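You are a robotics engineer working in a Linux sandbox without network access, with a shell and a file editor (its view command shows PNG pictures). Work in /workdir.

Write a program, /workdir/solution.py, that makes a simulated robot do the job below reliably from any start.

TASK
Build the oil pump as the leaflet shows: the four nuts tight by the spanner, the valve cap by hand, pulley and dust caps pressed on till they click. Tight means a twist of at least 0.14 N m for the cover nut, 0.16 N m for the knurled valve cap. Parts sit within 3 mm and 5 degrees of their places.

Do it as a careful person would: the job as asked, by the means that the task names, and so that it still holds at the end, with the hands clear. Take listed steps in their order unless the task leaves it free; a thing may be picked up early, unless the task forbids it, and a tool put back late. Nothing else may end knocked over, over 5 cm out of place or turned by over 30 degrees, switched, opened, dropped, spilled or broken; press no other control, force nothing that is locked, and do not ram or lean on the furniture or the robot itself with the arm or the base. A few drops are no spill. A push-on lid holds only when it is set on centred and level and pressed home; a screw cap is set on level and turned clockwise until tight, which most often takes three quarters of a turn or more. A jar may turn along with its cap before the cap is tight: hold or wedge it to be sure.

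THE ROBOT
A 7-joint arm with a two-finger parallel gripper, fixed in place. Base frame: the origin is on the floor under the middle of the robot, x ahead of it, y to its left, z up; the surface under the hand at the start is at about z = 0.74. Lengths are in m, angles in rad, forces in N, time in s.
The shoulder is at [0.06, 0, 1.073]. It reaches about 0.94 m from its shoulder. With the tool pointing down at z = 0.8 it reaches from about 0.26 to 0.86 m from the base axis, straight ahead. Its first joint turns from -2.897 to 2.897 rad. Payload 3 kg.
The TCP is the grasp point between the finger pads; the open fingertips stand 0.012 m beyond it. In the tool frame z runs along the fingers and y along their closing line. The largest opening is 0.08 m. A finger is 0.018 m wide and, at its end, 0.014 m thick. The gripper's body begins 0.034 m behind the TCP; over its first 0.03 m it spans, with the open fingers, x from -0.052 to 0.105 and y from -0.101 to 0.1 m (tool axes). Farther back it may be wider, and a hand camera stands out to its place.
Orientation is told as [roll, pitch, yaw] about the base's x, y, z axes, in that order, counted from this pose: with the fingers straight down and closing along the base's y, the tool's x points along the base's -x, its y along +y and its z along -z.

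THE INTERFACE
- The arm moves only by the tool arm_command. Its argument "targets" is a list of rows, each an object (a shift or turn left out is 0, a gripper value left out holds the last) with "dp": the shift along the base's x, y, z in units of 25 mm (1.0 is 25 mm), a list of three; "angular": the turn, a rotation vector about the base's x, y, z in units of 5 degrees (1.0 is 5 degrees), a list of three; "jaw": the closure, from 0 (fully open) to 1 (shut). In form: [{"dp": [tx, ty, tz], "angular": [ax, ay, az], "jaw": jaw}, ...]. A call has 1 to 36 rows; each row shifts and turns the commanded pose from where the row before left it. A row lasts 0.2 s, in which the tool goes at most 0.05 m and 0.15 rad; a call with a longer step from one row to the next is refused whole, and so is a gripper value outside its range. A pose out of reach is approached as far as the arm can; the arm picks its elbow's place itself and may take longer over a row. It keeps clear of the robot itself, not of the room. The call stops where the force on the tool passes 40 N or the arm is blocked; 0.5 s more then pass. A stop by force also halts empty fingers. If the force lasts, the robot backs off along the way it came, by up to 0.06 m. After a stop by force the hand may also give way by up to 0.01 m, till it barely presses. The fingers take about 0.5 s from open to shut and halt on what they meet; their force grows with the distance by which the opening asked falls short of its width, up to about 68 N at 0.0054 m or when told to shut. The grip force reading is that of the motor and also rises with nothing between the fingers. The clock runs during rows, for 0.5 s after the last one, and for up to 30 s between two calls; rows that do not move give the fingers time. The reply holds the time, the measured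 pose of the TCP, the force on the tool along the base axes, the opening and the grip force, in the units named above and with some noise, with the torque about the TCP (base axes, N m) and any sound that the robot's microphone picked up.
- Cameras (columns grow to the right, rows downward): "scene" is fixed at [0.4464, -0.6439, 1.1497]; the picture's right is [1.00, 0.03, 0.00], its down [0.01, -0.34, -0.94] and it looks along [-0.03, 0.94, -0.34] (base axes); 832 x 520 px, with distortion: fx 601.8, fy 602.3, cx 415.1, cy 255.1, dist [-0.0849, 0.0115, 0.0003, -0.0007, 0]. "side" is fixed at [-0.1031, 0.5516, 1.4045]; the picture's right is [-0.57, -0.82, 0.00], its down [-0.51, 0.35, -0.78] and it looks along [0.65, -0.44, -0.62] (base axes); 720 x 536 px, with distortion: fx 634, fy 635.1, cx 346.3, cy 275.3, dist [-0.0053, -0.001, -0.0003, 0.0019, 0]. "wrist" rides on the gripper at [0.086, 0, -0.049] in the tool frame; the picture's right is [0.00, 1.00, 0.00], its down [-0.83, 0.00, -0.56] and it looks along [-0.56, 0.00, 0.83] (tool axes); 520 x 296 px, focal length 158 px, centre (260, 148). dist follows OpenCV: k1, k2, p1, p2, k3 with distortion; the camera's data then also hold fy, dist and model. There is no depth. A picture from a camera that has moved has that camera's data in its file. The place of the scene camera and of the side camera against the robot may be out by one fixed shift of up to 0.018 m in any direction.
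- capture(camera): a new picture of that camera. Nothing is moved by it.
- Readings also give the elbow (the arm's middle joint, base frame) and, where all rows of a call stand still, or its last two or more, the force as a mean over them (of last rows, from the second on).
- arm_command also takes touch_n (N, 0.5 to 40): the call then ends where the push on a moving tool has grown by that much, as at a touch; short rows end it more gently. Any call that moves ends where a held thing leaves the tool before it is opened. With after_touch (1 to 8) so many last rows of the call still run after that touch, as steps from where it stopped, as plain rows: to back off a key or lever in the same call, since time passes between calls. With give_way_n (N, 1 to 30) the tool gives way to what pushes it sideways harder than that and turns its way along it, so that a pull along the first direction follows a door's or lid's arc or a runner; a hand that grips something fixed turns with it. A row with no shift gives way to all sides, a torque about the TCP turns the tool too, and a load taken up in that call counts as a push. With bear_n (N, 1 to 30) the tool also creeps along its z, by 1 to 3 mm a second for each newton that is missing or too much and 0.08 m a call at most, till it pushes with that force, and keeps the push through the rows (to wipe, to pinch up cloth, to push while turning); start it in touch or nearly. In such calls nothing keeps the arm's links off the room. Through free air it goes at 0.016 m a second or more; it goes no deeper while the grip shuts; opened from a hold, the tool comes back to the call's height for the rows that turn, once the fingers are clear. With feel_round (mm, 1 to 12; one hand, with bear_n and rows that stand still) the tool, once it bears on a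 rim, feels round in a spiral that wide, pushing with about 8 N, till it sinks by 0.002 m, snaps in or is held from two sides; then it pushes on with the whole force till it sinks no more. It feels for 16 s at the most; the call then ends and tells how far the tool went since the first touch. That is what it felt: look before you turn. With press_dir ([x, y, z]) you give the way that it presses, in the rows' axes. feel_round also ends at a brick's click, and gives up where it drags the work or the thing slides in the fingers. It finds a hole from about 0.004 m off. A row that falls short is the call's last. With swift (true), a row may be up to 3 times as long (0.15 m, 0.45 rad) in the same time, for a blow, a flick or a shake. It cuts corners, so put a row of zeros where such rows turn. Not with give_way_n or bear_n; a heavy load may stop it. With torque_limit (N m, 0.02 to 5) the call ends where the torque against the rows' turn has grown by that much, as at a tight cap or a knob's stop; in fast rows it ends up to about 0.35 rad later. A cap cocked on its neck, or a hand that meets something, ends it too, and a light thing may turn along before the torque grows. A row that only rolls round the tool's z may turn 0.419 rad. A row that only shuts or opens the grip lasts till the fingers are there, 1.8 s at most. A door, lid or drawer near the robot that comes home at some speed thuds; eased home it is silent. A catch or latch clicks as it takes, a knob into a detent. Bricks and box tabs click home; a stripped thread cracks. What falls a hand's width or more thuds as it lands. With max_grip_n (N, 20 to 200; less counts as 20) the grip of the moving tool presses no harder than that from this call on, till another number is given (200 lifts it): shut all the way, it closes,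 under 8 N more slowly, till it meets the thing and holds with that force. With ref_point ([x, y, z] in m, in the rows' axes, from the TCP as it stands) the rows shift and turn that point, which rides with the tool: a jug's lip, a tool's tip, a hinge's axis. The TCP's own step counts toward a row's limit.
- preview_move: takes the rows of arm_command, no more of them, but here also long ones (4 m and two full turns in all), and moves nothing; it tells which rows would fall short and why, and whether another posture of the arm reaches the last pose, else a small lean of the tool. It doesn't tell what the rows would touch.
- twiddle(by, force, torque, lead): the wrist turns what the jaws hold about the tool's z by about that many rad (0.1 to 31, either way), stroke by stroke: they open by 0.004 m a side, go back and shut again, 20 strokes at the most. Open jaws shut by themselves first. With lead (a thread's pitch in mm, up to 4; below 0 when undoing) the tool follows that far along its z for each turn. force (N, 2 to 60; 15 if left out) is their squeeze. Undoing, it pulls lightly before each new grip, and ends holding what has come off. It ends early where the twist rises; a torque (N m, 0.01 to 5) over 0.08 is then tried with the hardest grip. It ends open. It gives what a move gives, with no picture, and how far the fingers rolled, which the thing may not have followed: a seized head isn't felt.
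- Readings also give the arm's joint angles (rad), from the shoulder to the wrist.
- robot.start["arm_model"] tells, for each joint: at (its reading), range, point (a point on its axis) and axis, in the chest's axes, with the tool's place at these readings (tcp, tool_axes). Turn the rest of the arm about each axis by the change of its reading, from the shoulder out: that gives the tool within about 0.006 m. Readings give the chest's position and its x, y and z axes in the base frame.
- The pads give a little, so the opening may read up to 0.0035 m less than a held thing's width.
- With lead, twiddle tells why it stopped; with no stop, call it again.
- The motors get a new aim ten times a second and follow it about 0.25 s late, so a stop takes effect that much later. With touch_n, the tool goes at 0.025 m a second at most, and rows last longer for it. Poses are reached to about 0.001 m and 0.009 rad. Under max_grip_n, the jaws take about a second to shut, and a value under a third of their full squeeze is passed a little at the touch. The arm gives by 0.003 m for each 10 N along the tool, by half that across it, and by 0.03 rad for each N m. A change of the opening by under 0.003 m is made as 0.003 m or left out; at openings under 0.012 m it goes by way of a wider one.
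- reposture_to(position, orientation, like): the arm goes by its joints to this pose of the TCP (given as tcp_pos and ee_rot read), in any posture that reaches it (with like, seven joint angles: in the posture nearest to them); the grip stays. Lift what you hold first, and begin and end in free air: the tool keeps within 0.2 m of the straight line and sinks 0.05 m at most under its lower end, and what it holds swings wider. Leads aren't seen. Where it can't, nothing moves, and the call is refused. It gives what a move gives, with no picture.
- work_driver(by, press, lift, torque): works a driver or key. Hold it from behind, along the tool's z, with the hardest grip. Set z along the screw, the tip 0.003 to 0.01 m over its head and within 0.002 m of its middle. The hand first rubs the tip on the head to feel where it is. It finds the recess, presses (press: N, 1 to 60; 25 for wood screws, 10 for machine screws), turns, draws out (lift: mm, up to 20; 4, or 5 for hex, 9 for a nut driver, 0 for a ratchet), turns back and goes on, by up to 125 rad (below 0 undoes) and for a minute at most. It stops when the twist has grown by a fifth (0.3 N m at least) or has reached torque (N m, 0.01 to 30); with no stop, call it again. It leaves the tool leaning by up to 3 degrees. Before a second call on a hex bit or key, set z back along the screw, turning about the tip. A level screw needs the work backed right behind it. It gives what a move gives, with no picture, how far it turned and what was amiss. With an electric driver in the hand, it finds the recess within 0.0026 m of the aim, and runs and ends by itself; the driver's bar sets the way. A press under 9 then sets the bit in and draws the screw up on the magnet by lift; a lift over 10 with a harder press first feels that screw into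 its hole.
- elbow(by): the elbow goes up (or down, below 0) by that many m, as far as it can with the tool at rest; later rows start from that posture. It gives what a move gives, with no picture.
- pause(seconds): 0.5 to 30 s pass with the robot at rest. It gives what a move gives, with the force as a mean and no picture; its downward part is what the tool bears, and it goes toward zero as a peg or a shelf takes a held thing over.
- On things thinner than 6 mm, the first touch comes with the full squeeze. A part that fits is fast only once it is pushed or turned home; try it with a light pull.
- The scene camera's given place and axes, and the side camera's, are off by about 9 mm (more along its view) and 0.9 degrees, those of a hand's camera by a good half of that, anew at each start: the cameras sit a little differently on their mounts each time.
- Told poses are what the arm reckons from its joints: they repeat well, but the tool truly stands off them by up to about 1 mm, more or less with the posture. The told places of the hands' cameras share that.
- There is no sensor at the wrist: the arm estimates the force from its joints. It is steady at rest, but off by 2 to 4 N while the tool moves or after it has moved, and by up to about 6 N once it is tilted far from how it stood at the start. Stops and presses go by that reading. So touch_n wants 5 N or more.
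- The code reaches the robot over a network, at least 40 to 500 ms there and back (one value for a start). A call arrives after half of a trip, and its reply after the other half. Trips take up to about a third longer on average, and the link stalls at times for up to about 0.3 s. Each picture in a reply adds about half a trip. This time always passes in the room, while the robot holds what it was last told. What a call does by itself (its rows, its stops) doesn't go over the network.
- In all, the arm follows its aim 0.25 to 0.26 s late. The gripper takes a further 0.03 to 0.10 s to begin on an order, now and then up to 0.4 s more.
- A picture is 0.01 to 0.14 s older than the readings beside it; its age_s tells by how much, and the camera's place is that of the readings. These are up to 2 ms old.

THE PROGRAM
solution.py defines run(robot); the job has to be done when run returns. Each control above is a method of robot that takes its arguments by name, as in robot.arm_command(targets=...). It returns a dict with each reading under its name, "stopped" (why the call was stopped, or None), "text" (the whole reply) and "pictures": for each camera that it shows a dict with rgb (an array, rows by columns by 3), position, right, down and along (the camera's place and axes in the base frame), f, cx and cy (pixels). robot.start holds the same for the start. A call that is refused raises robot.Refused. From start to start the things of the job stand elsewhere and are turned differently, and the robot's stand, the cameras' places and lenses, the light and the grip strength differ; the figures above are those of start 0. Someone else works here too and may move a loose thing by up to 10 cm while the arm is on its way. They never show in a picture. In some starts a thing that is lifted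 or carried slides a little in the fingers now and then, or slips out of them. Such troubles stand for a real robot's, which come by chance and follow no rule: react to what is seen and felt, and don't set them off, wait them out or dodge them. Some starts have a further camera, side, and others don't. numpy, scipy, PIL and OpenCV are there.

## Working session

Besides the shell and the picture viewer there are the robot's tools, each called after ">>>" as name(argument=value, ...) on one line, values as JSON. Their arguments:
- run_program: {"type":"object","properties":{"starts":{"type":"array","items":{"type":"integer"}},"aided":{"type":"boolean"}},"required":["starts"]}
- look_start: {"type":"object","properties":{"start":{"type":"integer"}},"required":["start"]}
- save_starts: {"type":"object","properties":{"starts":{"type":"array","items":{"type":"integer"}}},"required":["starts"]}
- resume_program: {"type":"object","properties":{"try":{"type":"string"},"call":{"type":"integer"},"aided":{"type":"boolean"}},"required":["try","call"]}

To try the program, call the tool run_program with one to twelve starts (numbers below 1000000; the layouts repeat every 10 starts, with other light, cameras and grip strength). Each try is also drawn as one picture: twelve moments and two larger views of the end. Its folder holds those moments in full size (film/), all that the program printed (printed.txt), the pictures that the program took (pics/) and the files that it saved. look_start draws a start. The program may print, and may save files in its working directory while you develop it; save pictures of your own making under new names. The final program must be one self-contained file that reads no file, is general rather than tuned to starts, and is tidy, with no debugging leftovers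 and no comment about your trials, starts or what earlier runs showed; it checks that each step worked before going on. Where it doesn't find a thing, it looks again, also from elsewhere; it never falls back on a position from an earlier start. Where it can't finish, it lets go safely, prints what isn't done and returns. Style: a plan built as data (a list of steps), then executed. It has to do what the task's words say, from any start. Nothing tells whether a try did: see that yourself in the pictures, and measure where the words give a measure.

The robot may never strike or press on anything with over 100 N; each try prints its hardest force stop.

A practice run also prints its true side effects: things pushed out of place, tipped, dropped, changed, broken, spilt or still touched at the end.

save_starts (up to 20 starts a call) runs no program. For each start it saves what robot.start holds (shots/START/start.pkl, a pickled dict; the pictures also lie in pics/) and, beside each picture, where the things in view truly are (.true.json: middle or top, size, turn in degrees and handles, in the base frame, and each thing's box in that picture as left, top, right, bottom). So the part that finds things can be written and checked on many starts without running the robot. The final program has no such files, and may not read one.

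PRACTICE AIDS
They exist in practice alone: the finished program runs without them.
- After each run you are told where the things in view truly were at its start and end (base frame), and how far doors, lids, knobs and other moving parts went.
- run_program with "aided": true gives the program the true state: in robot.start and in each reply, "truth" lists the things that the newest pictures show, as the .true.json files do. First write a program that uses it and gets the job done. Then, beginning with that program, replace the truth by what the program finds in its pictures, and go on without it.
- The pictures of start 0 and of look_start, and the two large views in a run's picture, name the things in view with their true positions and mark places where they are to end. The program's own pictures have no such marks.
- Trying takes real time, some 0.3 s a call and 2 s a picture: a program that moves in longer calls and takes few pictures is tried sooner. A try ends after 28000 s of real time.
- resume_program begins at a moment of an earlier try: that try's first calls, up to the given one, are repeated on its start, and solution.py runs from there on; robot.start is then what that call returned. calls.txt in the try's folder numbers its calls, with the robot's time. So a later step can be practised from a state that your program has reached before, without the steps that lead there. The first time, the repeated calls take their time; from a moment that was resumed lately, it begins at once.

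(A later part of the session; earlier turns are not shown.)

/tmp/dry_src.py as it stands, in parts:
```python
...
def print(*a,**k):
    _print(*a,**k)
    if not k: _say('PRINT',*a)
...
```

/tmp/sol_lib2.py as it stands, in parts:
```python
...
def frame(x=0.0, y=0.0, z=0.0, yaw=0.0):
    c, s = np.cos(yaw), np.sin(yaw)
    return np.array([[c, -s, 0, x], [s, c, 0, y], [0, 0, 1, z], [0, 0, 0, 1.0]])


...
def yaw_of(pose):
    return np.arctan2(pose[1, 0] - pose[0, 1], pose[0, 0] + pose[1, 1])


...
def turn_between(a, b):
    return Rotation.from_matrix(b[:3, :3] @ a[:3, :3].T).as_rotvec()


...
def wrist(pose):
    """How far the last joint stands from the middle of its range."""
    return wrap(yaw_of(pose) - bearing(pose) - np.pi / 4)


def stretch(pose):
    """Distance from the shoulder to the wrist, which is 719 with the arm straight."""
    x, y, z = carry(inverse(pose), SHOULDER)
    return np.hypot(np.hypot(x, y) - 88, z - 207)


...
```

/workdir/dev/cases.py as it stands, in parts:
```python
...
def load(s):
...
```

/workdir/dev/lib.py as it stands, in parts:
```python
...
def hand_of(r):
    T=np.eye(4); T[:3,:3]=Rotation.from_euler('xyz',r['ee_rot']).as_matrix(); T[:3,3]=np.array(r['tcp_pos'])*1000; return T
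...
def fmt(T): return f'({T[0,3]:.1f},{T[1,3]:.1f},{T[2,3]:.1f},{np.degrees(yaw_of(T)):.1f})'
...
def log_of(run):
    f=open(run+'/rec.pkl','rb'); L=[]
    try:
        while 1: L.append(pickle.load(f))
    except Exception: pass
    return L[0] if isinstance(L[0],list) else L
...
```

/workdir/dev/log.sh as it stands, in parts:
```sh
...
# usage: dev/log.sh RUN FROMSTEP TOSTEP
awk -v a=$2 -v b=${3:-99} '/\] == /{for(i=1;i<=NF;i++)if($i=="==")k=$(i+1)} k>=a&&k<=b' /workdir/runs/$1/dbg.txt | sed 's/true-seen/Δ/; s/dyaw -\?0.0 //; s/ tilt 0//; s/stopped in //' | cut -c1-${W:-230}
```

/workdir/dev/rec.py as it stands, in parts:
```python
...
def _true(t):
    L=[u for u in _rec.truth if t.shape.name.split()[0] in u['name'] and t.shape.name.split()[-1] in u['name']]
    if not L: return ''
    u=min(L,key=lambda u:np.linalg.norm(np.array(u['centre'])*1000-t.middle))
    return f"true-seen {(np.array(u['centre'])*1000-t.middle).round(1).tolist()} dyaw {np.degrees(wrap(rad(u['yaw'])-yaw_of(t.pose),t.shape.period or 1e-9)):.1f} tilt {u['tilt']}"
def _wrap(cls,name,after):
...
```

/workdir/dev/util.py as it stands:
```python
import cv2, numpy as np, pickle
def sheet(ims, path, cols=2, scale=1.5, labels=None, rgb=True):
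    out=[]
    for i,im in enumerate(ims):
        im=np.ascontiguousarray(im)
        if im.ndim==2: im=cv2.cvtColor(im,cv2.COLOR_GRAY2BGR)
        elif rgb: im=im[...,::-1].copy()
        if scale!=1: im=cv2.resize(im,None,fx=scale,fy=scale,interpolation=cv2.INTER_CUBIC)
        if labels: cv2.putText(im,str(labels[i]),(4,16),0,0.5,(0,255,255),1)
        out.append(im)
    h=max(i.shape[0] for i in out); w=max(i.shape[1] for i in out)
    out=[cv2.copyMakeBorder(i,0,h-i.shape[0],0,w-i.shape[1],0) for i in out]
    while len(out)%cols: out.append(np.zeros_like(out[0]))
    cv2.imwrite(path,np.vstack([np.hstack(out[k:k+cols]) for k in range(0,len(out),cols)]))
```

```bash
cd /workdir && cat runs/050_start701/dbg.txt | sed 's/true-seen/Δ/; s/dyaw -\?0.0 //; s/ tilt 0//; s/stopped in //' | cut -c1-210
```

```text
[0 t0] == 0 look round (0, 0) cpu 1 real 0
[70 t100] == case nut 70 -24 0
[80 t144] visit nut 1 (99.7,-190.4,0.0|46.4) 1.27 Δ [-0.6, -0.0, -0.5] dyaw 0.6
[90 t159] visit nut 1 (100.0,-190.4,0.0|102.0) 1.27 Δ [-0.4, 0.1, -0.5] dyaw 5.0
[90 t159] grasp (100.0,-190.4,16.0|-168.0|0.0,-12.0) -> (42.0,19.0,97.2|180.0|-0.0,-12.0)
[98 t173] took (99.8,-190.3,0.0|105.4) 1.17 Δ [-0.6, 0.1, -0.5] dyaw 1.6 hand (100.3,-190.6,31.8|-164.5|-0.0,-12.0) hold (-3.4,0.0,-15.3|-90.0|-12.0,0.0) w12.4
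[102 t181] left (71.1,-23.7,40.0|120.0|-11.8,0.1)
[121 t207] candidates nut [('(61.0,-25.5,11.1|-62.7|-1.3,17.4)', np.float64(0.48)), ('(62.5,-33.5,15.2|88.7|-1.7,76.6)', np.float64(0.37))]
[127 t226] visit nut 3 (61.2,-20.5,17.2|-58.7|45.0,77.9) 0.54 Δ [-2.1, 0.9, -1.2] dyaw 25.7 tilt 90
[127 t226] searched (71.1,-23.7,40.0|120.0|-11.8,0.1) missing [] last ('nut', '(61.2,-20.5,17.2|-58.7|45.0,77.9)', np.float64(0.54)) cpu 58
[141 t249] visit nut 3 (67.2,-28.1,17.1|176.6|0.0,90.0) 0.57 Δ [-0.6, -0.1, -1.1] dyaw -29.6 tilt 90
[141 t249] grasp None
[145 t270]    stop: row 7: touch   z38.1 [1.6, 0.6, 4.6] w1.2
[147 t276] dragged to (67.1,-58.1,17.1|176.6|0.0,90.0) hand (72.2,-61.0,52.9|-105.0|-0.1,40.0)
[153 t287] visit nut 0 (63.3,-56.9,14.0|169.4|-8.4,6.3) 0.17 Δ [17.2, -15.5, -2.4] dyaw -22.4 tilt 90
[153 t287] PRINT the nut has left its place
[171 t314] candidates nut [('(62.7,-31.0,13.0|-77.7|6.9,25.9)', np.float64(0.55)), ('(62.2,-39.3,16.7|87.4|1.2,89.8)', np.float64(0.43))]
[177 t332] visit nut 3 (56.4,-33.2,17.1|-6.0|0.0,90.0) 0.47 Δ [-0.2, 0.8, -0.1] dyaw -27.0 tilt 90
[177 t332] searched (63.3,-56.9,14.0|169.4|-8.4,6.3) missing [] last ('nut', '(56.4,-33.2,17.1|-6.0|0.0,90.0)', np.float64(0.47)) cpu 85
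[183 t344] visit nut 3 (61.9,-26.9,17.2|-63.3|45.0,77.9) 0.51 Δ [-1.3, 1.6, -0.2] dyaw -29.7 tilt 90
[183 t344] grasp None
[187 t365]    stop: row 6: touch   z36.7 [-0.8, -0.2, 0.0] w1.2
[189 t371] dragged to (61.9,-56.9,17.2|-63.3|45.0,77.9) hand (66.5,-66.9,52.8|-45.0|-0.2,-10.0)
[197 t387] visit nut 3 (66.2,-61.1,17.1|176.4|0.0,90.0) 0.63 Δ [0.1, -0.1, -0.1] dyaw -29.4 tilt 90
[197 t387] grasp None
[204 t404] took (55.0,-60.4,16.4|174.3|3.0,-89.0) 0.69 Δ [-0.0, -0.2, 0.5] dyaw -27.3 tilt 90 hand (62.6,-63.2,43.8|179.8|-13.8,-28.3) hold (1.0,0.0,-14.2|-15.0|15.5,-58.0) w13.2
[206 t408] hold seen [0.6, -0.1, 0.0] [0.0, -2.2, 0.0] 1.31 TRUE in hand [-0.0, 0.8, 0.2] dyaw -1.9 tilt 151 w13.2 
[209 t414] put down (-9.3,-127.6,0.0|179.9) hand (-15.0,-129.4,39.7|-165.1|-0.1,32.2)
[211 t418] visit nut 1 (-10.5,-126.4,0.0|-178.9) 1.27 Δ [-0.8, 0.1, -0.5] dyaw -0.2 tilt 180
[211 t418] grasp (-10.5,-126.4,14.4|91.1) -> (42.0,19.0,95.6|180.0)
[218 t430] took (-10.5,-126.6,0.0|-178.4) 1.13 Δ [-0.6, 0.1, -0.5] dyaw -0.6 tilt 180 hand (-10.4,-127.1,30.4|91.8) hold (0.6,0.0,-13.5|90.0) w12.4
[220 t432] hold seen [-1.0, 0.0, -0.3] [0.0, 7.4, -0.0] 1.02 TRUE in hand [-0.2, -0.2, 0.2] dyaw -0.3 tilt 180 w12.4 
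[223 t437] put down (-6.6,-127.0,0.0|180.0) hand (-5.6,-128.0,30.6|90.0)
[223 t437] PRINT OK nut
[223 t437] == case dust cap -100 -110 2
[233 t451] visit dust cap 1 (89.1,97.8,0.0|-0.0) 1.10 
[241 t466] took (89.0,98.0,0.0|-0.0) 0.93  hand (91.3,98.9,33.1|-164.9|-0.0,-17.9) hold (-3.6,-0.0,-17.8|165.0|4.7,-17.4) w17.2
[245 t475] left (-99.6,-102.7,15.6|74.5|20.1,-73.1)
[264 t505] candidates dust cap [('(-99.0,-139.9,0.7|-29.7)', np.float64(0.97)), ('(-100.0,-127.4,6.7|-82.7|1.7,45.8)', np.float64(0.26)), ('(-109.3,-146.6,17.5|8.2|12.4,58.5)', np.float64(0.34))]
[270 t525] visit dust cap 3 (-98.8,-139.6,14.5|0.0|-166.3,68.9) 1.05 
[270 t525] searched (-99.6,-102.7,15.6|74.5|20.1,-73.1) missing [] last ('dust cap', '(-98.8,-139.6,14.5|0.0|-166.3,68.9)', np.float64(1.05)) cpu 112
[284 t546] visit dust cap 3 (-99.0,-139.6,14.5|0.0|-166.3,68.9) 1.05 
[292 t561] took (-99.3,-139.6,14.4|-139.6|-120.9,-130.9) 0.92  hand (-96.9,-141.5,31.1|134.8|-1.3,-16.6) hold (2.3,-0.0,-2.0|-0.0|0.0,-162.0) w16.2
[296 t571] left (-99.7,-117.3,19.7|-90.0|-0.5,-103.8)
[315 t601] candidates dust cap [('(-98.3,-101.5,0.1|-62.0)', np.float64(0.99)), ('(-88.9,-101.1,20.5|179.3|-0.7,80.0)', np.float64(0.33)), ('(-111.8,-101.6,9.8|-0.4|0.5,63.3)', np.float64(0.23))]
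[321 t623] visit dust cap 3 (-98.3,-101.4,14.5|0.0|-166.3,68.9) 1.05 
[321 t623] searched (-99.7,-117.3,19.7|-90.0|-0.5,-103.8) missing [] last ('dust cap', '(-98.3,-101.4,14.5|0.0|-166.3,68.9)', np.float64(1.05)) cpu 131
[335 t644] visit dust cap 3 (-98.2,-101.7,14.5|0.0|-166.3,68.9) 1.04 
[335 t644] grasp None
[342 t661] took (-98.5,-101.8,14.2|-67.2|-174.6,-34.1) 0.98  hand (-98.3,-100.3,34.5|-95.2|1.8,-18.5) hold (0.4,0.0,-4.7|130.0|-122.6,102.8) w16.4
[344 t666] hold seen [-1.5, -0.1, 1.4] [-0.1, -1.4, 0.1] 0.89  w16.4 
[347 t672] put down (137.3,-182.0,16.3|32.8|-81.4,63.9) hand (136.7,-186.6,47.7|-93.9|2.3,56.7)
[353 t683] visit dust cap 0 (144.5,-177.8,8.9|163.5|-0.0,90.0) 0.15 
[353 t683] PRINT the dust cap has left its place
[371 t708] candidates dust cap [('(134.6,-182.8,0.0|-0.0)', np.float64(0.84)), ('(143.1,-186.5,11.1|167.1|-3.1,110.2)', np.float64(0.54)), ('(120.3,-184.1,14.1|-5.3|2.9,100.5)', np.float64(0.33))]
[377 t730] visit dust cap 3 (134.5,-191.3,8.9|85.0|0.0,90.0) 0.72 
[377 t730] searched (144.5,-177.8,8.9|163.5|-0.0,90.0) missing [] last ('dust cap', '(134.5,-191.3,8.9|85.0|0.0,90.0)', np.float64(0.72)) cpu 151
[383 t739] visit dust cap 3 (134.5,-191.4,8.9|86.0|0.0,90.0) 0.71 
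[383 t739] grasp None
[392 t754] visit dust cap 0 (134.0,-183.2,15.7|33.3|135.3,-110.4) 0.03 
[392 t754] PRINT the dust cap has left its place
[410 t779] candidates dust cap [('(99.6,-233.9,8.3|31.5|0.3,85.7)', np.float64(0.77)), ('(108.2,-228.0,3.4|-149.7|-1.2,20.4)', np.float64(0.78)), ('(99.4,-223.3,9.9|-50.4|1.4,109.2)', np.float64(0.46))]
[416 t799] visit dust cap 3 (98.8,-233.8,8.9|31.7|0.0,90.0) 0.81 
[416 t799] searched (134.0,-183.2,15.7|33.3|135.3,-110.4) missing [] last ('dust cap', '(98.8,-233.8,8.9|31.7|0.0,90.0)', np.float64(0.81)) cpu 169
[416 t799] took (134.0,-183.2,15.7|33.3|135.3,-110.4) 0.03  hand (63.4,-173.8,105.7|126.7) hold (0.4,0.0,-4.7|130.0|-122.6,102.8) w22.4
[416 t799] PRINT dust cap things have been moved
[431 t820] visit dust cap 3 (98.9,-233.5,8.9|29.0|0.0,90.0) 0.79 
[431 t820] grasp None
[438 t834] took (99.2,-233.2,8.5|29.4|-0.0,85.5) 0.82  hand (108.5,-227.5,33.7|-150.4|0.1,-5.5) hold (9.9,0.0,-9.6|-180.0|0.0,80.0) w17.2
[440 t839] hold seen [3.9, -0.2, -4.0] [0.0, 8.0, 0.1] 1.04  w17.2 
[443 t845] put down (113.9,-177.5,0.0|90.0) hand (113.7,-179.9,43.0|-89.9|0.2,53.1)
[447 t856] visit dust cap 0 (114.8,-177.6,0.0|90.0) 0.35 
[447 t856] PRINT the dust cap has left its place
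[465 t880] candidates dust cap [('(115.4,-183.0,0.4|-30.0)', np.float64(1.05)), ('(105.8,-184.7,22.3|1.2|-0.0,84.3)', np.float64(0.42)), ('(128.5,-185.0,16.8|176.0|-0.1,87.1)', np.float64(0.32))]
[471 t902] visit dust cap 3 (115.0,-183.3,0.0|135.0) 1.05 
[471 t902] searched (114.8,-177.6,0.0|90.0) missing [] last ('dust cap', '(115.0,-183.3,0.0|135.0)', np.float64(1.05)) cpu 187
[473 t905] visit dust cap 1 (115.2,-183.3,0.0|135.0) 1.10 
[473 t905] grasp (115.2,-183.3,14.5|165.0) -> (22.0,-50.2,43.5|90.0)
[482 t920] took (115.0,-183.0,0.0|135.0) 1.04  hand (115.1,-183.1,30.4|165.0|0.3,0.1) hold (0.1,0.0,-14.4|-30.0) w17.2
[484 t922] hold seen [-0.7, -0.1, 1.1] [0.0, 1.2, 0.0] 0.55  w17.2 
[487 t928] put down (114.0,-174.7,0.0|135.0) hand (113.9,-174.9,35.0|165.0|0.2,0.0)
[487 t928] PRINT OK dust cap
[487 t928] == case bush 0 -47 1
[499 t946] visit bush 1 (-30.9,87.7,0.0|-0.0) 1.14 Δ [0.3, 0.0, 0.0]
[506 t959] took (-31.2,87.8,0.0|-0.0) 1.06 Δ [0.1, -0.1, 0.0] hand (-30.2,89.4,37.1|-120.1|0.3,-18.1) hold (-4.6,-0.0,-21.4|120.0|15.6,-9.0) w16.6
[510 t968] left (5.2,-38.5,43.5|0.1|65.8,-38.5)
[529 t997] candidates bush [('(-7.7,-96.1,0.0|-0.0)', np.float64(1.01)), ('(-17.0,-100.0,4.4|30.6|4.2,35.4)', np.float64(0.57)), ('(2.7,-89.2,7.0|-147.3|-0.1,49.3)', np.float64(0.52))]
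[535 t1017] visit bush 3 (-7.7,-96.0,0.0|135.0) 1.05 Δ [-0.3, -0.4, 0.0]
[535 t1017] searched (5.2,-38.5,43.5|0.1|65.8,-38.5) missing [] last ('bush', '(-7.7,-96.0,0.0|135.0)', np.float64(1.05)) cpu 201
[545 t1032] visit bush 1 (-7.6,-95.6,0.0|135.0) 1.16 Δ [-0.5, 0.0, 0.0]
[545 t1032] grasp (-7.6,-95.6,24.5|90.0) -> (-15.0,0.0,55.5|180.0)
[552 t1043] took (-7.5,-95.8,0.0|135.0) 1.03 Δ [-0.3, -0.1, 0.0] hand (-7.3,-95.6,40.7|90.1|-0.3,0.2) hold (-0.7,0.0,-25.1|45.0) w16.4
[554 t1047] hold seen [2.3, -0.2, -1.9] [0.1, -0.4, -0.0] 0.98 TRUE in hand [0.0, -0.3, 0.2] w16.4 
[557 t1053] put down (138.1,-127.2,0.0|120.1) hand (138.5,-126.9,38.5|74.6)
[557 t1053] PRINT OK bush
[557 t1053] == case cover -120 40 3
[567 t1066] visit cover 1 (-284.4,87.7,14.0|-3.0) 1.00 Δ [0.3, -0.3, -0.5] dyaw -0.1
[577 t1080] visit cover 1 (-284.7,87.6,14.0|-3.1) 1.05 Δ [0.1, -0.6, -0.5] dyaw 0.1
[577 t1080] grasp (-284.7,87.6,30.5|176.9|-0.0,-22.0) -> (0.0,0.0,78.5|180.0|-0.0,-22.0)
[585 t1094] took (-284.8,87.9,14.0|-3.1) 0.81 Δ [-0.2, -0.5, -0.5] dyaw 0.1 hand (-285.1,87.5,45.7|177.0|0.2,-22.3) hold (-6.0,0.0,-15.1|-180.0|-0.0,-22.0) w57.6
[589 t1103] left (-122.6,43.3,32.3|119.7|0.1,-21.9)
[608 t1134] candidates cover [('(-123.1,44.4,13.5|120.6|3.0,-2.4)', np.float64(1.07))]
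[614 t1171] visit cover 3 (-123.1,44.7,12.9|120.7|2.8,-2.7) 1.10 Δ [-0.8, -0.3, 0.6] dyaw -0.7 tilt 4
[614 t1171] searched (-122.6,43.3,32.3|119.7|0.1,-21.9) missing [] last ('cover', '(-123.1,44.7,12.9|120.7|2.8,-2.7)', np.float64(1.1)) cpu 253
[628 t1189] visit cover 3 (-123.2,44.5,12.9|120.5|2.8,-2.6) 1.10 Δ [-0.7, -0.4, 0.6] dyaw -0.6 tilt 4
[628 t1189] grasp None
[635 t1201] took (-123.2,44.5,13.0|120.6|2.9,-2.7) 1.09 Δ [-0.7, -0.4, 0.5] dyaw -0.6 tilt 4 hand (-111.7,27.5,48.7|121.0|2.9,7.5) hold (22.7,0.0,-16.7|0.0|0.0,-10.0) w57.6
[637 t1204] hold seen [0.2, -0.1, 0.2] [0.5, -0.1, -0.2] 0.87 TRUE in hand [-0.2, 0.1, 0.2] tilt 1 w57.6 
[640 t1210] put down (-53.5,136.1,0.0|119.9) hand (-44.1,119.4,42.7|119.9|0.1,9.9)
[642 t1212] visit cover 1 (-53.2,135.8,0.0|119.6) 1.09 Δ [0.5, -0.8, -0.5] dyaw 0.4
[642 t1212] grasp (-53.2,135.8,14.0|-60.4) -> (0.0,0.0,76.0|180.0)
[651 t1230] took (-53.3,136.0,0.0|119.6) 1.05 Δ [0.4, -0.7, -0.5] dyaw 0.4 hand (-52.7,135.5,29.5|-60.5|-0.1,0.3) hold (0.5,0.0,-13.9|-180.0) w57.6
[653 t1234] hold seen [0.2, -0.2, -0.4] [0.1, -0.3, -0.0] 0.67 TRUE in hand [0.6, -0.1, -0.0] dyaw 0.2 w57.6 
[656 t1240] put down (-53.6,136.3,0.0|74.9) hand (-53.4,136.4,41.8|-105.1|-0.2,0.1)
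[656 t1240] PRINT OK cover
[656 t1240] == case piston 100 -20 1
[666 t1256] visit piston 1 (56.2,-122.6,0.0|-0.0) 1.01 Δ [0.6, 0.0, 0.0]
[675 t1271] took (54.8,-121.7,0.0|-0.0) 0.96 Δ [-0.9, -0.3, 0.0] hand (57.3,-121.9,35.5|179.8|0.0,-17.8) hold (-4.0,0.0,-19.6|-180.0|-0.0,-18.0) w10.6
[676 t1278]    stop:   ['out of reach, approached as far as the arm can'] z66.4 [2.9, -1.6, 3.0] w10.6
[676 t1278] PRINT setup piston Trouble('the arm was stopped on its way: out of reach, approached as far as the arm can')
[676 t1278] end real 1096 MB 429
```

```bash
cd /workdir && for s in 702 703; do cat runs/050_start$s/dbg.txt | sed 's/true-seen/Δ/; s/dyaw -\?0.0 //; s/ tilt 0//; s/stopped in //; s/np.float64//g' | grep -v "hold seen\|grasp None" | cut -c1-180; done
```

```text
[0 t0] == 0 look round (0, 0) cpu 1 real 0
[66 t98] == case nut 62 -36 1
[76 t143] visit nut 1 (106.0,0.1,10.0|43.5) 1.29 Δ [-0.2, -0.1, -0.5] dyaw -0.6
[83 t156] took (106.0,-0.0,10.0|43.2) 0.60 Δ [-0.1, -0.1, -0.5] dyaw -0.3 hand (108.4,-0.0,40.7|178.1|0.1,-17.9) hold (-2.4,0.0,-14.7|-135.0|-12.7,-12.7) w12.2
[84 t162]    stop:   ['out of reach, approached as far as the arm can'] z87.8 [0.4, -1.7, 0.6] w12.2
[84 t162] PRINT setup nut Trouble('the arm was stopped on its way: out of reach, approached as far as the arm can')
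[84 t162] == case valve cap 150 -100 2
[96 t192] visit valve cap 1 (276.4,25.1,14.0|0.0) 1.14 
[105 t207] took (276.1,25.1,14.0|0.0) 0.95  hand (278.0,22.7,50.3|135.3|-0.0,-17.9) hold (-3.1,-0.0,-20.3|-135.0|-12.7,-12.7) w25.2
[109 t216] left (156.0,-94.6,25.1|89.8|-53.9,-53.9)
[130 t249] visit dust cap 0 (269.9,76.1,14.0|0.0) 0.29 
[130 t249] candidates nut [('(295.9,70.0,14.0|46.9)', (0.61)), ('(301.4,79.9,7.3|-118.3|-2.4,41.8)', (0.34))]
[136 t268] visit nut 3 (298.9,73.6,21.1|-131.7|-0.0,90.0) 0.51 Δ [0.2, 0.1, -1.1] dyaw -24.3 tilt 90
[136 t268] candidates valve cap [('(132.8,-93.4,13.1|37.8|3.4,88.5)', (0.87)), ('(145.0,-84.1,5.1|-121.1|5.2,33.3)', (0.77)), ('(264.9,67.7,26.6|89.4|-0.4,114.0)', (0.32))]
[142 t297] visit valve cap 3 (133.1,-93.1,13.3|34.2|-0.0,90.0) 0.91 
[142 t297] candidates dust cap [('(265.9,70.7,14.1|-120.9)', (1.01)), ('(270.3,83.7,13.5|-106.9|0.2,52.9)', (0.64)), ('(279.6,81.5,24.1|-143.0|-0.5,93.0)', (0.33))]
[148 t320] visit dust cap 3 (266.1,70.7,14.0|89.9) 1.01 
[148 t320] searched (156.0,-94.6,25.1|89.8|-53.9,-53.9) missing [] last ('dust cap', '(266.1,70.7,14.0|89.9)', (1.01)) cpu 89
[162 t341] visit valve cap 3 (146.7,-83.5,13.3|-143.9|-0.0,90.0) 0.90 
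[168 t355]    stop: row 5: touch   z32.1 [0.2, -1.6, 2.5] w24.1
[168 t355] took (146.9,-83.6,13.5|-144.7|-0.0,91.0) 0.93  hand (142.0,-87.0,32.1|-145.0|0.2,-16.9) hold (-3.1,-0.0,-20.3|-135.0|-12.7,-12.7) w24.1
[168 t355] PRINT setup valve cap Trouble('the fingers met something on their way to the valve cap')
[168 t355] == case long gear 0 -110 1
[178 t371] visit long gear 1 (13.1,59.2,0.0|13.1) 0.72 Δ [-0.2, -0.1, 0.0] dyaw -0.2
[187 t385] took (12.9,59.1,0.0|13.1) 0.83 Δ [-0.1, -0.3, 0.0] dyaw -0.2 hand (15.1,58.4,97.4|163.2|-0.0,-18.0) hold (-23.3,0.0,-78.3|-150.0|-9.0,-15.6) w9.0
[191 t396] left (19.3,-77.8,14.8|89.9|-38.2,-65.8)
[212 t428] visit bush 0 (-1.8,-119.5,0.0|0.0) 0.23 Δ [-0.5, -0.7, 0.0]
[212 t428] candidates bush [('(-1.6,-119.8,0.0|0.0)', (0.34)), ('(-12.6,-111.8,11.0|-32.5|3.6,70.0)', (0.18)), ('(122.9,-93.5,17.6|-2.0|6.9,30.5)', (0.16))]
[218 t445] visit bush 0 (-1.6,-119.9,0.0|89.9) 0.32 Δ [-0.1, -0.5, 0.0]
[224 t453] visit bush 0 (-10.6,-111.9,13.1|-42.9|2.0,63.0) 0.17 Δ [-2.4, -3.9, -8.2]
[230 t462] visit bush 0 (118.2,-98.4,21.9|29.8|-0.0,90.0) 0.11 Δ [-26.2, 127.1, -12.9]
[230 t462] candidates long gear [('(19.1,-77.6,12.9|-119.3|1.2,74.3)', (0.76)), ('(32.0,-59.5,14.4|-121.9|2.1,85.3)', (0.2)), ('(-17.7,-146.5,43.0|56.0|-10.9,111.2)', (0.2))]
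[236 t494] visit long gear 3 (19.2,-77.7,12.8|-120.5|0.0,74.7) 0.78 Δ [0.1, 0.2, -0.1] dyaw -0.5 tilt 75
[236 t494] searched (19.3,-77.8,14.8|89.9|-38.2,-65.8) missing [('bush', [([-176.0, 88.0, 23.0], 0), ([-1.0, -120.0, 9.0], 0)])] last ('long gear', '(19.2,-77.7,12.8|-120.5|0.0,74.
[292 t584] candidates bush [('(-1.4,-119.8,0.0|0.0)', (0.69)), ('(380.9,112.4,5.6|-91.2|-1.2,73.8)', (0.45)), ('(271.0,100.4,6.2|-91.2|-1.1,74.7)', (0.42))]
[298 t615] visit bush 3 (-1.6,-119.9,0.0|89.9) 0.99 Δ [-0.1, -0.5, 0.0]
[298 t615] searched () missing [] last ('bush', '(-1.6,-119.9,0.0|89.9)', (0.99)) cpu 163
[314 t641] visit long gear 3 (19.2,-77.7,12.4|-121.8|-1.8,74.6) 0.74 Δ [0.2, 0.2, 0.2] dyaw 0.7 tilt 75
[322 t669] took (19.3,-77.7,13.2|-121.9|-1.8,75.5) 0.78 Δ [0.2, 0.1, 0.1] dyaw 0.9 tilt 75 hand (-16.7,-139.3,52.2|-120.4|-0.1,25.5) hold (-54.4,0.0,-50.9|-1.4|-1.2,50.0) w10.4
[327 t680] put down (-5.8,111.3,0.0|-135.1) hand (-3.6,114.8,100.5|-133.7|0.2,-50.0)
[329 t685] visit long gear 1 (-6.2,110.9,0.0|-103.7) 0.87 Δ [0.1, -0.4, 0.0] dyaw -0.3
[329 t685] grasp (-6.2,110.9,72.0|151.3) -> (-15.0,0.0,99.0|165.0)
[338 t700] took (-6.2,110.9,0.0|-103.8) 0.87 Δ [0.2, -0.5, 0.0] dyaw -0.3 hand (-6.3,110.6,88.1|151.1|0.1,0.3) hold (-0.4,0.0,-72.2|105.0) w10.4
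[343 t708] put down (-5.5,112.6,0.0|-104.9) hand (-5.9,112.3,97.9|150.1)
[343 t708] PRINT OK long gear
[343 t708] == case gasket -70 -45 3
[353 t723] visit gasket 1 (-262.1,-35.5,26.0|0.5) 0.99 Δ [-0.2, -0.1, 0.0] dyaw 0.5
[363 t737] visit gasket 1 (-261.9,-35.6,26.0|0.6) 0.98 Δ [-0.1, 0.0, 0.0] dyaw 0.3
[363 t737] grasp (-261.9,-35.6,37.0|-179.4) -> (0.0,0.0,75.5|180.0)
[370 t750] took (-262.3,-35.7,26.0|0.4) 0.93 Δ [0.1, -0.4, 0.0] dyaw 0.5 hand (-262.1,-36.1,50.2|-179.5|0.0,-0.3) hold (-0.0,0.0,-9.2|-180.0) w57.2
[374 t759] left (-70.4,-44.7,47.3|14.6)
[393 t786] candidates gasket [('(-68.8,-45.6,52.3|17.4|5.2,-35.6)', (0.64))]
[399 t821] visit gasket 3 (-67.2,-44.2,50.1|18.0|8.5,-39.2) 1.06 Δ [-0.3, 0.2, 0.1] dyaw -4.1 tilt 40
[399 t821] searched (-70.4,-44.7,47.3|14.6) missing [] last ('gasket', '(-67.2,-44.2,50.1|18.0|8.5,-39.2)', (1.06)) cpu 205
[413 t839] visit gasket 3 (-67.4,-44.3,49.6|18.1|8.4,-39.0) 1.03 Δ [-0.3, -0.0, 0.6] dyaw -4.1 tilt 40
[421 t856] took (-67.4,-44.3,49.6|18.0|8.3,-39.0) 1.01 Δ [-0.2, 0.0, 0.7] dyaw -4.1 tilt 40 hand (-71.3,-47.7,74.9|-160.6|-8.0,18.9) hold (-1.5,-0.0,-10.6|-180.0|-0.0,-20.0) w57.2
[426 t867] put down (66.1,112.7,0.0|14.9) hand (68.4,112.6,28.6|-165.0|0.0,-20.0)
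[428 t871] visit gasket 1 (66.5,112.7,0.0|15.1) 1.00 Δ [0.2, -0.7, 0.0] dyaw -0.2
[428 t871] grasp (66.5,112.7,12.6|-164.9) -> (0.0,0.0,77.1|180.0)
[436 t885]    stop: row 3: touch   z12.2 [1.6, -0.8, 0.9] w68.4
[438 t889] took (66.6,112.7,0.0|15.1) 0.98 Δ [0.3, -0.7, 0.0] dyaw -0.2 hand (66.7,112.3,28.5|-164.9) hold (0.1,0.0,-12.2|-180.0) w57.2
[443 t898] put down (65.9,112.2,0.0|30.0) hand (66.1,111.6,22.2|-150.0)
[443 t898] PRINT OK gasket
[443 t898] == case seal 0 42 0
[453 t914] visit seal 1 (154.9,-116.8,0.0|0.0) 1.07 Δ [-0.4, -0.0, 0.0]
[463 t928] visit seal 1 (154.8,-116.6,0.0|0.0) 1.14 Δ [-0.6, -0.2, 0.0]
[463 t928] grasp (154.8,-116.6,16.0|120.0) -> (-15.0,0.0,96.0|180.0)
[470 t942] took (154.8,-116.6,0.0|0.0) 0.97 Δ [-0.6, -0.2, 0.0] hand (154.6,-116.6,32.0|120.0) hold (-0.1,0.0,-16.6|-120.0) w20.9
[474 t952] left (0.5,42.0,12.9|-30.2|0.1,0.2)
[493 t977] candidates seal [('(0.8,41.8,10.0|0.0)', (0.56))]
[499 t997] visit seal 3 (0.7,42.0,10.0|89.9) 0.45 Δ [-0.0, -0.5, 0.0]
[499 t997] searched (0.5,42.0,12.9|-30.2|0.1,0.2) missing [] last ('seal', '(0.7,42.0,10.0|89.9)', (0.45)) cpu 221
[509 t1014] visit seal 0 (0.8,41.9,10.0|89.9) 0.50 Δ [0.1, -0.3, 0.0]
[509 t1014] PRINT the seal has left its place
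[529 t1043] visit long gear 1 (-7.6,112.2,0.0|-106.3) 0.79 Δ [-0.2, 0.2, 0.0] dyaw 0.2
[529 t1043] candidates seal [('(0.6,41.6,10.0|0.0)', (0.53))]
[535 t1062] visit seal 3 (0.7,42.1,10.0|89.9) 0.42 Δ [-0.1, -0.5, 0.0]
[535 t1062] searched (0.8,41.9,10.0|89.9) missing [] last ('seal', '(0.7,42.1,10.0|89.9)', (0.42)) cpu 235
[537 t1066] visit seal 0 (0.8,42.2,10.0|89.9) 0.54 Δ [-0.2, -0.4, 0.0]
[537 t1066] PRINT the seal has left its place
[555 t1091] candidates seal [('(0.6,41.9,10.0|0.0)', (0.51))]
[561 t1112] visit seal 3 (0.7,41.9,10.0|89.9) 0.44 Δ [0.1, -0.5, 0.0]
[561 t1112] searched (0.8,42.2,10.0|89.9) missing [] last ('seal', '(0.7,41.9,10.0|89.9)', (0.44)) cpu 250
[563 t1115] visit seal 0 (0.8,42.2,10.0|89.9) 0.49 Δ [-0.1, -0.4, 0.0]
[563 t1115] PRINT the seal has left its place
[581 t1139] candidates seal [('(0.7,41.8,10.0|0.0)', (0.49))]
[587 t1160] visit seal 3 (0.5,41.8,10.0|89.9) 0.51 Δ [0.2, -0.7, 0.0]
[587 t1160] searched (0.8,42.2,10.0|89.9) missing [] last ('seal', '(0.5,41.8,10.0|89.9)', (0.51)) cpu 265
[589 t1164] visit seal 1 (0.6,42.0,10.0|89.9) 0.56 Δ [0.0, -0.5, 0.0]
[589 t1164] grasp (0.6,42.0,27.6|89.9|0.0,12.0) -> (-15.0,0.0,97.6|165.0|0.0,12.0)
[597 t1177] took (0.7,41.7,10.0|89.9) 0.53 Δ [0.3, -0.4, 0.0] hand (0.9,41.8,43.8|89.7|0.1,12.0) hold (3.9,0.0,-17.3|0.0|0.0,-12.0) w20.5
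[602 t1187] put down (-54.6,160.4,0.0|89.7) hand (-54.6,159.7,33.1|90.2|0.1,12.0)
[602 t1187] PRINT OK seal
[602 t1187] end real 1045 MB 483
[0 t0] == 0 look round (0, 0) cpu 1 real 0
[70 t72] candidates spring [('(267.9,188.5,0.0|-0.0)', (0.71)), ('(275.1,201.5,3.8|-118.4|4.2,52.1)', (0.46)), ('(259.8,179.9,1.2|45.3|-1.1,31.6)', (0.41))]
[76 t112] visit spring 3 (267.8,187.7,0.0|89.9) 1.09 Δ [0.6, -2.0, -0.5]
[76 t112] == case nut 68 21 0
[88 t126] visit nut 1 (11.6,-141.2,0.0|25.2) 1.25 Δ [1.1, -0.3, -0.5] dyaw -2.4
[98 t135] visit nut 1 (11.6,-141.4,0.0|23.7) 1.28 Δ [1.3, -0.4, -0.5] dyaw -0.9
[98 t135] grasp (11.6,-141.4,14.4|173.7) -> (42.0,19.0,95.6|-180.0)
[107 t146] took (11.4,-141.2,0.0|22.7) 1.18 Δ [1.1, -0.5, -0.5] dyaw 0.1 hand (11.8,-141.4,30.6|172.8|0.2,-0.2) hold (-0.2,0.0,-14.5|-150.0) w12.4
[111 t154] left (67.5,20.9,39.8|-15.3|0.0,0.3)
[130 t171] candidates nut [('(67.5,21.4,10.0|-7.3)', (0.85))]
[136 t185] visit nut 3 (67.7,21.7,10.0|104.4) 0.97 Δ [1.1, -1.7, -0.5] dyaw 0.5
[136 t185] searched (67.5,20.9,39.8|-15.3|0.0,0.3) missing [] last ('nut', '(67.7,21.7,10.0|104.4)', (0.97)) cpu 84
[146 t196] visit nut 1 (67.7,21.8,10.0|104.8) 1.28 Δ [1.0, -1.6, -0.5]
[151 t211]    stop: row 5: touch   z35.0 [-0.7, -1.6, 0.7] w2.1
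[153 t215] dragged to (75.6,50.8,10.0|104.8) hand (75.8,63.0,44.6|29.8|-0.2,-9.9)
[159 t222] visit nut 0 (75.6,44.6,11.0|121.3|38.7,68.0) 0.23 Δ [-16.2, -0.0, 3.8] dyaw -24.4 tilt 90
[159 t222] PRINT the nut has left its place
[177 t242] candidates nut [('(73.7,33.9,10.0|16.3)', (0.57))]
[183 t258] visit nut 3 (75.8,38.0,17.1|-110.9|0.0,90.0) 0.56 Δ [0.9, -1.6, -1.1] dyaw 27.7 tilt 90
[183 t258] searched (75.6,44.6,11.0|121.3|38.7,68.0) missing [] last ('nut', '(75.8,38.0,17.1|-110.9|0.0,90.0)', (0.56)) cpu 109
[189 t265] visit nut 3 (76.0,38.1,17.1|-111.9|0.0,90.0) 0.48 Δ [0.8, -1.4, -1.1] dyaw 28.8 tilt 90
[197 t281] took (71.5,28.1,16.4|-113.9|0.3,-86.0) 0.53 Δ [0.6, -1.6, -0.7] dyaw -29.3 tilt 90 hand (74.3,35.2,43.2|-113.7|0.4,-15.8) hold (4.4,0.0,-12.0|0.0|0.0,-70.0) w13.8
[202 t289] put down (40.7,134.1,0.0|-120.0) hand (38.7,130.0,40.5|-120.1|-0.2,38.6)
[204 t294] visit nut 1 (40.3,133.4,0.0|-117.5) 1.21 Δ [0.4, -1.3, -0.5] dyaw 0.3
[204 t294] grasp (40.3,133.4,14.4|152.5) -> (42.0,19.0,95.6|180.0)
[211 t302] took (40.3,133.4,0.0|-116.6) 1.12 Δ [0.5, -1.3, -0.5] dyaw -0.5 hand (40.2,132.9,29.9|153.3) hold (-0.1,0.0,-14.3|90.0) w12.4
[216 t308] put down (41.8,136.3,0.0|-120.4) hand (42.1,135.3,30.1|149.6)
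[216 t308] PRINT OK nut
[216 t308] == case short gear 0 -110 1
[226 t320] visit short gear 1 (61.9,-189.5,0.0|2.0) 0.98 Δ [0.3, -0.9, 0.0] dyaw -0.1
[233 t328] took (61.9,-189.5,0.0|2.0) 0.92 Δ [0.3, -0.9, 0.0] dyaw -0.2 hand (64.9,-190.6,65.4|167.0|-0.0,-18.1) hold (-12.9,-0.0,-48.6|-165.0|-4.7,-17.4) w11.0
[237 t336] left (-0.3,-86.8,15.8|104.7|-19.4,-73.3)
[256 t356] candidates short gear [('(-0.5,-88.5,15.3|-91.3|-3.3,89.6)', (0.7)), ('(29.0,-103.3,19.6|-175.7|-1.4,97.5)', (0.41)), ('(-28.2,-101.7,13.9|-10.5|2.4,71.8)', (0.34))]
[262 t378] visit short gear 3 (-0.6,-88.8,17.0|-74.2|23.3,86.9) 0.84 Δ [0.7, -1.3, 0.0] dyaw -14.9 tilt 90
[262 t378] searched (-0.3,-86.8,15.8|104.7|-19.4,-73.3) missing [] last ('short gear', '(-0.6,-88.8,17.0|-74.2|23.3,86.9)', (0.84)) cpu 135
[276 t396] visit short gear 3 (-0.5,-88.8,17.0|-74.0|23.3,86.9) 0.87 Δ [0.8, -1.1, 0.0] dyaw 14.9 tilt 90
[282 t411]    stop: row 8: touch   z29.1 [0.7, 0.5, 1.9] w17.9
[282 t411] took (-0.4,-88.7,16.2|-74.0|23.8,86.8) 0.83 Δ [0.6, -1.1, 0.8] dyaw 14.8 tilt 90 hand (1.1,-129.9,29.1|-96.2|-16.7,48.6) hold (-12.9,-0.0,-48.6|-165.0|-4.7,-17.4) w17.9
[282 t411] PRINT short gear the fingers met something on their way to the short gear
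[297 t431] visit short gear 0 (24.3,-108.2,17.0|-159.0|23.3,86.9) 0.36 Δ [4.6, 3.4, 0.0] dyaw -14.1 tilt 90
[297 t431] PRINT the short gear has left its place
[315 t451] candidates short gear [('(-23.6,-93.3,17.3|-19.8|-2.2,69.5)', (0.3)), ('(23.3,-106.0,13.9|-164.8|1.6,77.4)', (0.28)), ('(-2.6,-127.9,21.4|90.0|1.0,72.5)', (0.18))]
[321 t473] visit short gear 0 (-9.7,-90.4,6.7|-56.8|0.6,31.0) 0.34 Δ [-5.6, -1.4, -9.4] dyaw 3.7 tilt 90
[327 t483] visit short gear 0 (25.9,-106.4,17.0|-156.2|23.3,86.9) 0.38 Δ [3.9, 5.2, 0.0] dyaw 13.0 tilt 90
[333 t494] visit short gear 3 (-5.2,-84.2,25.6|-67.4|23.3,86.9) 0.43 Δ [0.9, -0.2, -8.6] dyaw 14.2 tilt 90
[333 t494] searched (24.3,-108.2,17.0|-159.0|23.3,86.9) missing [] last ('short gear', '(-5.2,-84.2,25.6|-67.4|23.3,86.9)', (0.43)) cpu 176
[339 t504] visit short gear 3 (-1.2,-129.8,17.0|95.2|-0.0,90.0) 0.85 Δ [0.8, -1.3, -0.0] dyaw 1.6 tilt 90
[345 t518]    stop: row 6: touch   z38.6 [-0.4, 0.5, 1.3] w17.9
[345 t518] took (-6.0,-83.6,18.2|98.1|-1.1,-92.9) 0.69 Δ [0.3, -1.0, -0.0] dyaw -1.3 tilt 90 hand (-0.8,-123.7,38.6|97.5|-0.7,-22.9) hold (-12.9,-0.0,-48.6|-165.0|-4.7,-17.4) w17.9
[345 t518] PRINT short gear the fingers met something on their way to the short gear
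[362 t535] visit short gear 3 (-0.3,-129.4,16.9|96.5|-0.0,90.0) 0.99 Δ [1.5, -0.9, 0.1] dyaw 0.3 tilt 90
[367 t549]    stop: row 5: touch   z39.8 [1.3, 0.9, 0.2] w17.9
[367 t549] took (-6.0,-83.1,15.5|94.3|4.3,-92.3) 0.78 Δ [0.8, -1.2, 2.4] dyaw 2.5 tilt 90 hand (-0.1,-121.4,39.8|-84.0|-2.9,52.3) hold (-12.9,-0.0,-48.6|-165.0|-4.7,-17.4) w17.9
[367 t549] PRINT short gear the fingers met something on their way to the short gear
[367 t549] == case chamber -80 -20 3
[377 t563] visit chamber 1 (-288.7,-82.0,14.0|-1.0) 0.97 Δ [1.7, -0.8, 0.0] dyaw -0.1
[387 t573] visit chamber 1 (-288.8,-81.9,14.0|-1.0) 0.96 Δ [1.6, -0.9, 0.0] dyaw -0.1
[387 t573] grasp (-288.8,-81.9,30.0|179.0) -> (0.0,0.0,56.0|180.0)
[395 t583] took (-288.8,-81.9,14.0|-1.0) 0.97 Δ [1.6, -0.9, 0.0] dyaw -0.1 hand (-289.1,-82.0,46.0|178.9) hold (0.3,0.0,-16.8|-180.0) w57.7
[399 t591] left (-84.0,-19.4,40.3|-14.7|0.0,0.2)
[424 t614] visit short gear 3 (-1.1,-125.8,16.9|96.6|0.0,90.0) 0.94 Δ [0.9, -0.8, 0.1] dyaw -0.8 tilt 90
[424 t614] candidates chamber []
[424 t614] searched (-84.0,-19.4,40.3|-14.7|0.0,0.2) missing [('chamber', [([-78.0, -20.0, 51.0], 57)])] last ('short gear', '(-1.1,-125.8,16.9|96.6|0.0,90.0)', (0.94)) cpu 217
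[480 t692] candidates chamber []
[480 t692] searched () missing [('chamber', [([-78.0, -20.0, 51.0], 57)])] last ('short gear', '(-1.1,-125.8,16.9|96.6|0.0,90.0)', (0.94)) cpu 258
[480 t692] PRINT setup chamber ValueError('min() iterable argument is empty')
[480 t692] == case pulley -95 20 3
[482 t725] visit pulley 1 (-175.8,65.5,14.0|-0.0) 1.06 
[484 t726] visit pulley 1 (-176.1,65.8,14.0|-0.0) 1.03 
[484 t726] grasp (-176.1,65.8,28.5|165.0) -> (-15.0,0.0,104.5|165.0)
[491 t735] took (-176.3,66.0,14.0|-0.0) 1.08  hand (-176.2,66.5,44.8|165.1) hold (0.1,0.0,-14.4|-165.0) w42.6
[493 t738]    stop: row 1: the force on the tool passed its limit at 46 N (the readings are from after the stop)   z59.8 [-1.9, 1.8, 2.5] w42.6
[495 t740] left (-104.0,22.0,45.4|29.4|-1.5,0.1)
[514 t759] candidates chamber []
[514 t759] candidates pulley [('(-105.4,22.9,15.8|89.5|-2.0,41.7)', (0.86)), ('(-94.7,-14.5,17.3|0.1|-4.2,-5.2)', (0.25)), ('(-87.0,-37.9,57.1|25.0|-4.6,22.3)', (0.23))]
[520 t794] visit pulley 3 (-105.8,34.8,27.0|-97.0|-21.5,134.6) 0.97 
[520 t794] searched (-104.0,22.0,45.4|29.4|-1.5,0.1) missing [('chamber', [([-77.0, -24.0, 51.0], 58)])] last ('pulley', '(-105.8,34.8,27.0|-97.0|-21.5,134.6)', (0.97)) cpu 316
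[576 t846] candidates chamber [('(-60.5,-24.9,38.0|-1.3|-6.5,-19.7)', (0.16))]
[582 t881] visit chamber 0 (-61.5,-23.3,37.0|-1.3|-1.0,-20.1) 0.10 Δ [-0.8, 11.8, 4.6] dyaw -9.8 tilt 58
[582 t881] searched () missing [('chamber', [([-77.0, -24.0, 51.0], 58)])] last ('pulley', '(-105.8,34.8,27.0|-97.0|-21.5,134.6)', (0.97)) cpu 359
[588 t887] visit pulley 3 (-105.2,34.2,27.4|-70.2|48.4,128.1) 0.97 
[595 t901] took (-105.7,34.6,27.2|-66.2|51.8,125.8) 0.98  hand (-105.2,35.3,47.1|-89.4|1.4,-21.0) hold (-0.6,0.1,-4.1|18.8|53.8,147.4) w42.6
[598 t908]    stop: row 7: touch   z27.9 [0.9, -1.2, 1.2] w42.6
[600 t910] put down (63.1,-154.0,25.7|-115.9|-49.8,-140.5) hand (60.3,-156.5,59.3|-133.5|1.4,54.0)
[608 t920] visit pulley 3 (66.0,-147.6,0.0|89.9) 1.08 
[608 t920] grasp (66.0,-147.6,14.5|164.9) -> (-15.0,0.0,104.5|165.0)
[616 t931] took (65.8,-147.7,0.0|89.9) 1.09  hand (66.0,-148.3,30.4|164.9) hold (-0.3,0.0,-14.8|-75.0) w42.3
[621 t937] put down (65.8,-150.9,0.0|90.0) hand (65.7,-151.0,36.0|165.0)
[621 t937] PRINT OK pulley
[621 t937] == case dowel 80 -40 1
[625 t945] visit dowel 1 (199.6,-121.6,4.0|-0.0) 1.24 Δ [0.1, -0.4, 0.0]
[633 t954] took (199.5,-121.6,4.0|-0.0) 1.08 Δ [0.1, -0.4, 0.0] hand (201.4,-123.3,64.6|135.1|-0.3,-17.9) hold (-11.7,-0.0,-43.8|-135.0|-12.7,-12.7) w6.7
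[634 t961]    stop:   ['out of reach, approached as far as the arm can'] z75.5 [-0.3, -1.0, -1.1] w6.7
[634 t961] PRINT setup dowel Trouble('the arm was stopped on its way: out of reach, approached as far as the arm can')
[634 t961] end real 1046 MB 467
```

```bash
cd /workdir && cat > dev/t43.py <<'E'
from lib import *
def dump(run,a,b):
    L=log_of('runs/'+run); P=None
    for i in range(a,b+1):
        n,k,r=L[i]
        if 'tcp_pos' not in r: continue
        H=hand_of(r); w=np.degrees(turn_between(np.eye(4),frame(yaw=-yaw_of(H))@H))
        print(i,n,{q:v for q,v in k.items() if q!='targets'},len(k.get('targets',[])),fmt(H),w[:2].round(0),'w%.1f'%(r['gripper_width']*1000),r['contact_force'],r.get('finger_force'),np.array(r['joint angles']),'wr %.0f st %.0f'%(np.degrees(wrist(H)),stretch(H)),(r.get('stopped') or '')[:40],[(q,r[q]) for q in r if q.startswith('out of')])
if __name__=='__main__':
    dump(sys.argv[1],int(sys.argv[2]),int(sys.argv[3]))
E
python3 dev/t43.py 050_start700 91 97; python3 dev/t43.py 050_start700 117 117; python3 dev/t43.py 050_start700 260 260;python3 dev/t43.py 050_start701 676 676; python3 dev/t43.py 050_start702 84 84;python3 dev/t43.py 050_start703 634 634; echo ok ones; python3 dev/t43.py 050_start701 345 346;  python3 dev/t43.py 050_start701 441 441; python3 dev/t43.py 050_start702 325 325; python3 dev/t43.py 050_start703 598 598; python3 -c "
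import pickle;s=pickle.load(open('shots/10/start.pkl','rb')) if __import__('os').path.exists('shots/10') else pickle.load(open(__import__('glob').glob('shots/*/start.pkl')[0],'rb'));print(s['arm_model'])"
```

```text
91 arm_command {} 1 (530.5,68.7,805.9,8.3) [ 0. -0.] w80.0 [0.4, 1.0, 0.3] 0.1 [-0.42  0.38  0.49  2.45 -0.48  0.39  0.35] wr -45 st 392  []
92 arm_command {} 8 (456.6,57.7,792.4,13.2) [ -0. -10.] w19.7 [1.0, 2.1, -0.3] 0.1 [-0.13  0.29  0.07  2.7  -0.95 -0.03  0.66] wr -40 st 293  []
94 arm_command {} 2 (456.9,57.3,778.3,13.7) [ -0. -10.] w19.7 [0.4, 1.6, -0.3] 0.0 [ 0.01  0.35 -0.07  2.67 -1.02 -0.09  0.73] wr -40 st 298  []
95 arm_command {'touch_n': 7} 4 (457.4,57.8,766.8,13.7) [ -0. -10.] w19.7 [1.1, 2.2, -1.3] 0.1 [ 0.12  0.4  -0.19  2.65 -1.04 -0.14  0.77] wr -40 st 303  []
96 arm_command {'max_grip_n': 40} 2 (457.4,57.8,766.9,13.7) [ -0. -10.] w0.0 [1.0, 2.1, -1.2] 0.1 [ 0.12  0.4  -0.19  2.65 -1.04 -0.14  0.77] wr -40 st 303  []
97 arm_command {} 1 (457.3,57.8,766.9,13.7) [ -0. -10.] w20.0 [1.0, 2.0, -1.3] 0.1 [ 0.12  0.4  -0.19  2.65 -1.04 -0.14  0.77] wr -40 st 303  []
117 arm_command {} 27 (380.4,-6.8,821.8,160.9) [ 0. 56.] w25.5 [1.5, 2.2, -0.2] 67.9 [-0.74  0.04  0.86  3.03 -2.64  0.91 -0.08] wr 117 st 187  [('out of reach, approached as far as the arm can', 'row 23 (row 23: joint 4 at its end (1 is at the shoulder); short by 0.014 m and 0.087 rad)')]
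260 arm_command {} 28 (360.7,-5.2,788.5,168.5) [ 0. 52.] w6.7 [1.7, 1.3, 0.4] 62.0 [ 0.04  0.15  0.05  3.03 -2.85  0.94  0.  ] wr 124 st 202  [('out of reach, approached as far as the arm can', 'row 24 (row 24: joint 4, 5 at its end (1 is at the shoulder); short by 0.004 m and 0.105 rad)')]
676 arm_command {} 26 (529.0,-184.7,806.4,149.7) [ 1. 57.] w10.6 [2.9, -1.6, 3.0] 36.3 [-1.26  0.55  0.81  2.52 -2.85  0.84 -0.54] wr 126 st 355  [('out of reach, approached as far as the arm can', 'row 24 (row 24: joint 5 at its end (1 is at the shoulder); short by 0.008 m and 0.017 rad)')]
84 arm_command {} 29 (494.5,174.8,827.8,-159.5) [-0. 52.] w12.2 [0.4, -1.7, 0.6] 36.6 [-1.14  0.95  1.19  2.62 -2.86  0.75 -1.16] wr 134 st 314  [('out of reach, approached as far as the arm can', 'row 23 (row 23: joint 5 at its end (1 is at the shoulder); short by 0.004 m and 0.017 rad)')]
634 arm_command {} 33 (518.5,146.3,815.5,-162.7) [-0. 52.] w6.7 [-0.3, -1.0, -1.1] 60.7 [-1.26  1.17  1.16  2.58 -2.86  0.79 -1.4 ] wr 135 st 331  [('out of reach, approached as far as the arm can', 'row 28 (row 28: joint 5 at its end (1 is at the shoulder); short by 0.004 m and 0.087 rad)')]
ok ones
345 arm_command {'touch_n': 6} 7 (393.2,-99.8,759.9,131.1) [ 2. 56.] w16.4 [3.1, 0.8, 3.7] 25.8 [-0.29  0.39  0.24  2.82 -2.3   1.09 -0.06] wr 103 st 245  []
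346 arm_command {} 2 (393.2,-99.8,759.9,131.2) [ 2. 57.] w22.4 [3.0, 0.1, 3.7] 0.1 [-0.29  0.4   0.24  2.82 -2.3   1.1  -0.06] wr 103 st 245  []
441 arm_command {'touch_n': 6} 7 (414.5,-88.8,757.8,135.1) [ 0. 53.] w17.2 [2.5, 0.0, 3.8] 24.3 [ 0.55  0.45 -0.49  2.74 -2.38  0.77  0.18] wr 104 st 258  []
325 arm_command {'touch_n': 6} 7 (649.4,247.4,814.8,136.3) [  0. -50.] w10.4 [0.4, -0.7, 2.1] 68.1 [-0.1   0.99  0.42  1.37  0.36  1.37 -2.31] wr 69 st 646  []
598 arm_command {'touch_n': 6} 7 (428.1,184.6,767.9,136.6) [ 1. 54.] w42.6 [0.9, -1.2, 1.2] 60.4 [ 0.05  0.59  0.67  2.48 -1.65  1.28 -0.26] wr 65 st 347 stopped in row 7: the force on the tool  []
{'at': [0.22148, -0.30491, 0.0014, 2.5316, 0.00035, 0.91438, 0.2227], 'range': [[-2.86234, 2.86234], [-1.72788, 1.72788], [-2.86234, 2.86234], [0.10472, 3.03687], [-2.86234, 2.86234], [-0.57596, 3.12414], [-3.64774, 2.07694]], 'point': [[0.06, 0.0, 0.0], [0.06, 0.0, 0.0], [-0.0326, -0.0208, 0.3014], [0.0442, -0.0034, 0.3262], [0.3901, 0.0749, 0.1574], [0.3901, 0.0749, 0.1574], [0.476, 0.0943, 0.0504]], 'axis': [[0.0, 0.0, 1.0], [-0.2197, 0.9756, 0.0], [-0.2929, -0.0659, 0.9539], [-0.221, 0.9753, -0.0004], [0.773, 0.1749, -0.6098], [-0.2207, 0.9753, -0.0001], [0.0005, 0.0, -1.0]], 'slides': [False, False, False, False, False, False, False], 'tcp': [0.476, 0.0943, -0.0496], 'tool_axes': [[-1.0, 0.0001, -0.0005], [0.0001, 1.0, 0.0], [0.0005, 0.0, -1.0]]}
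```

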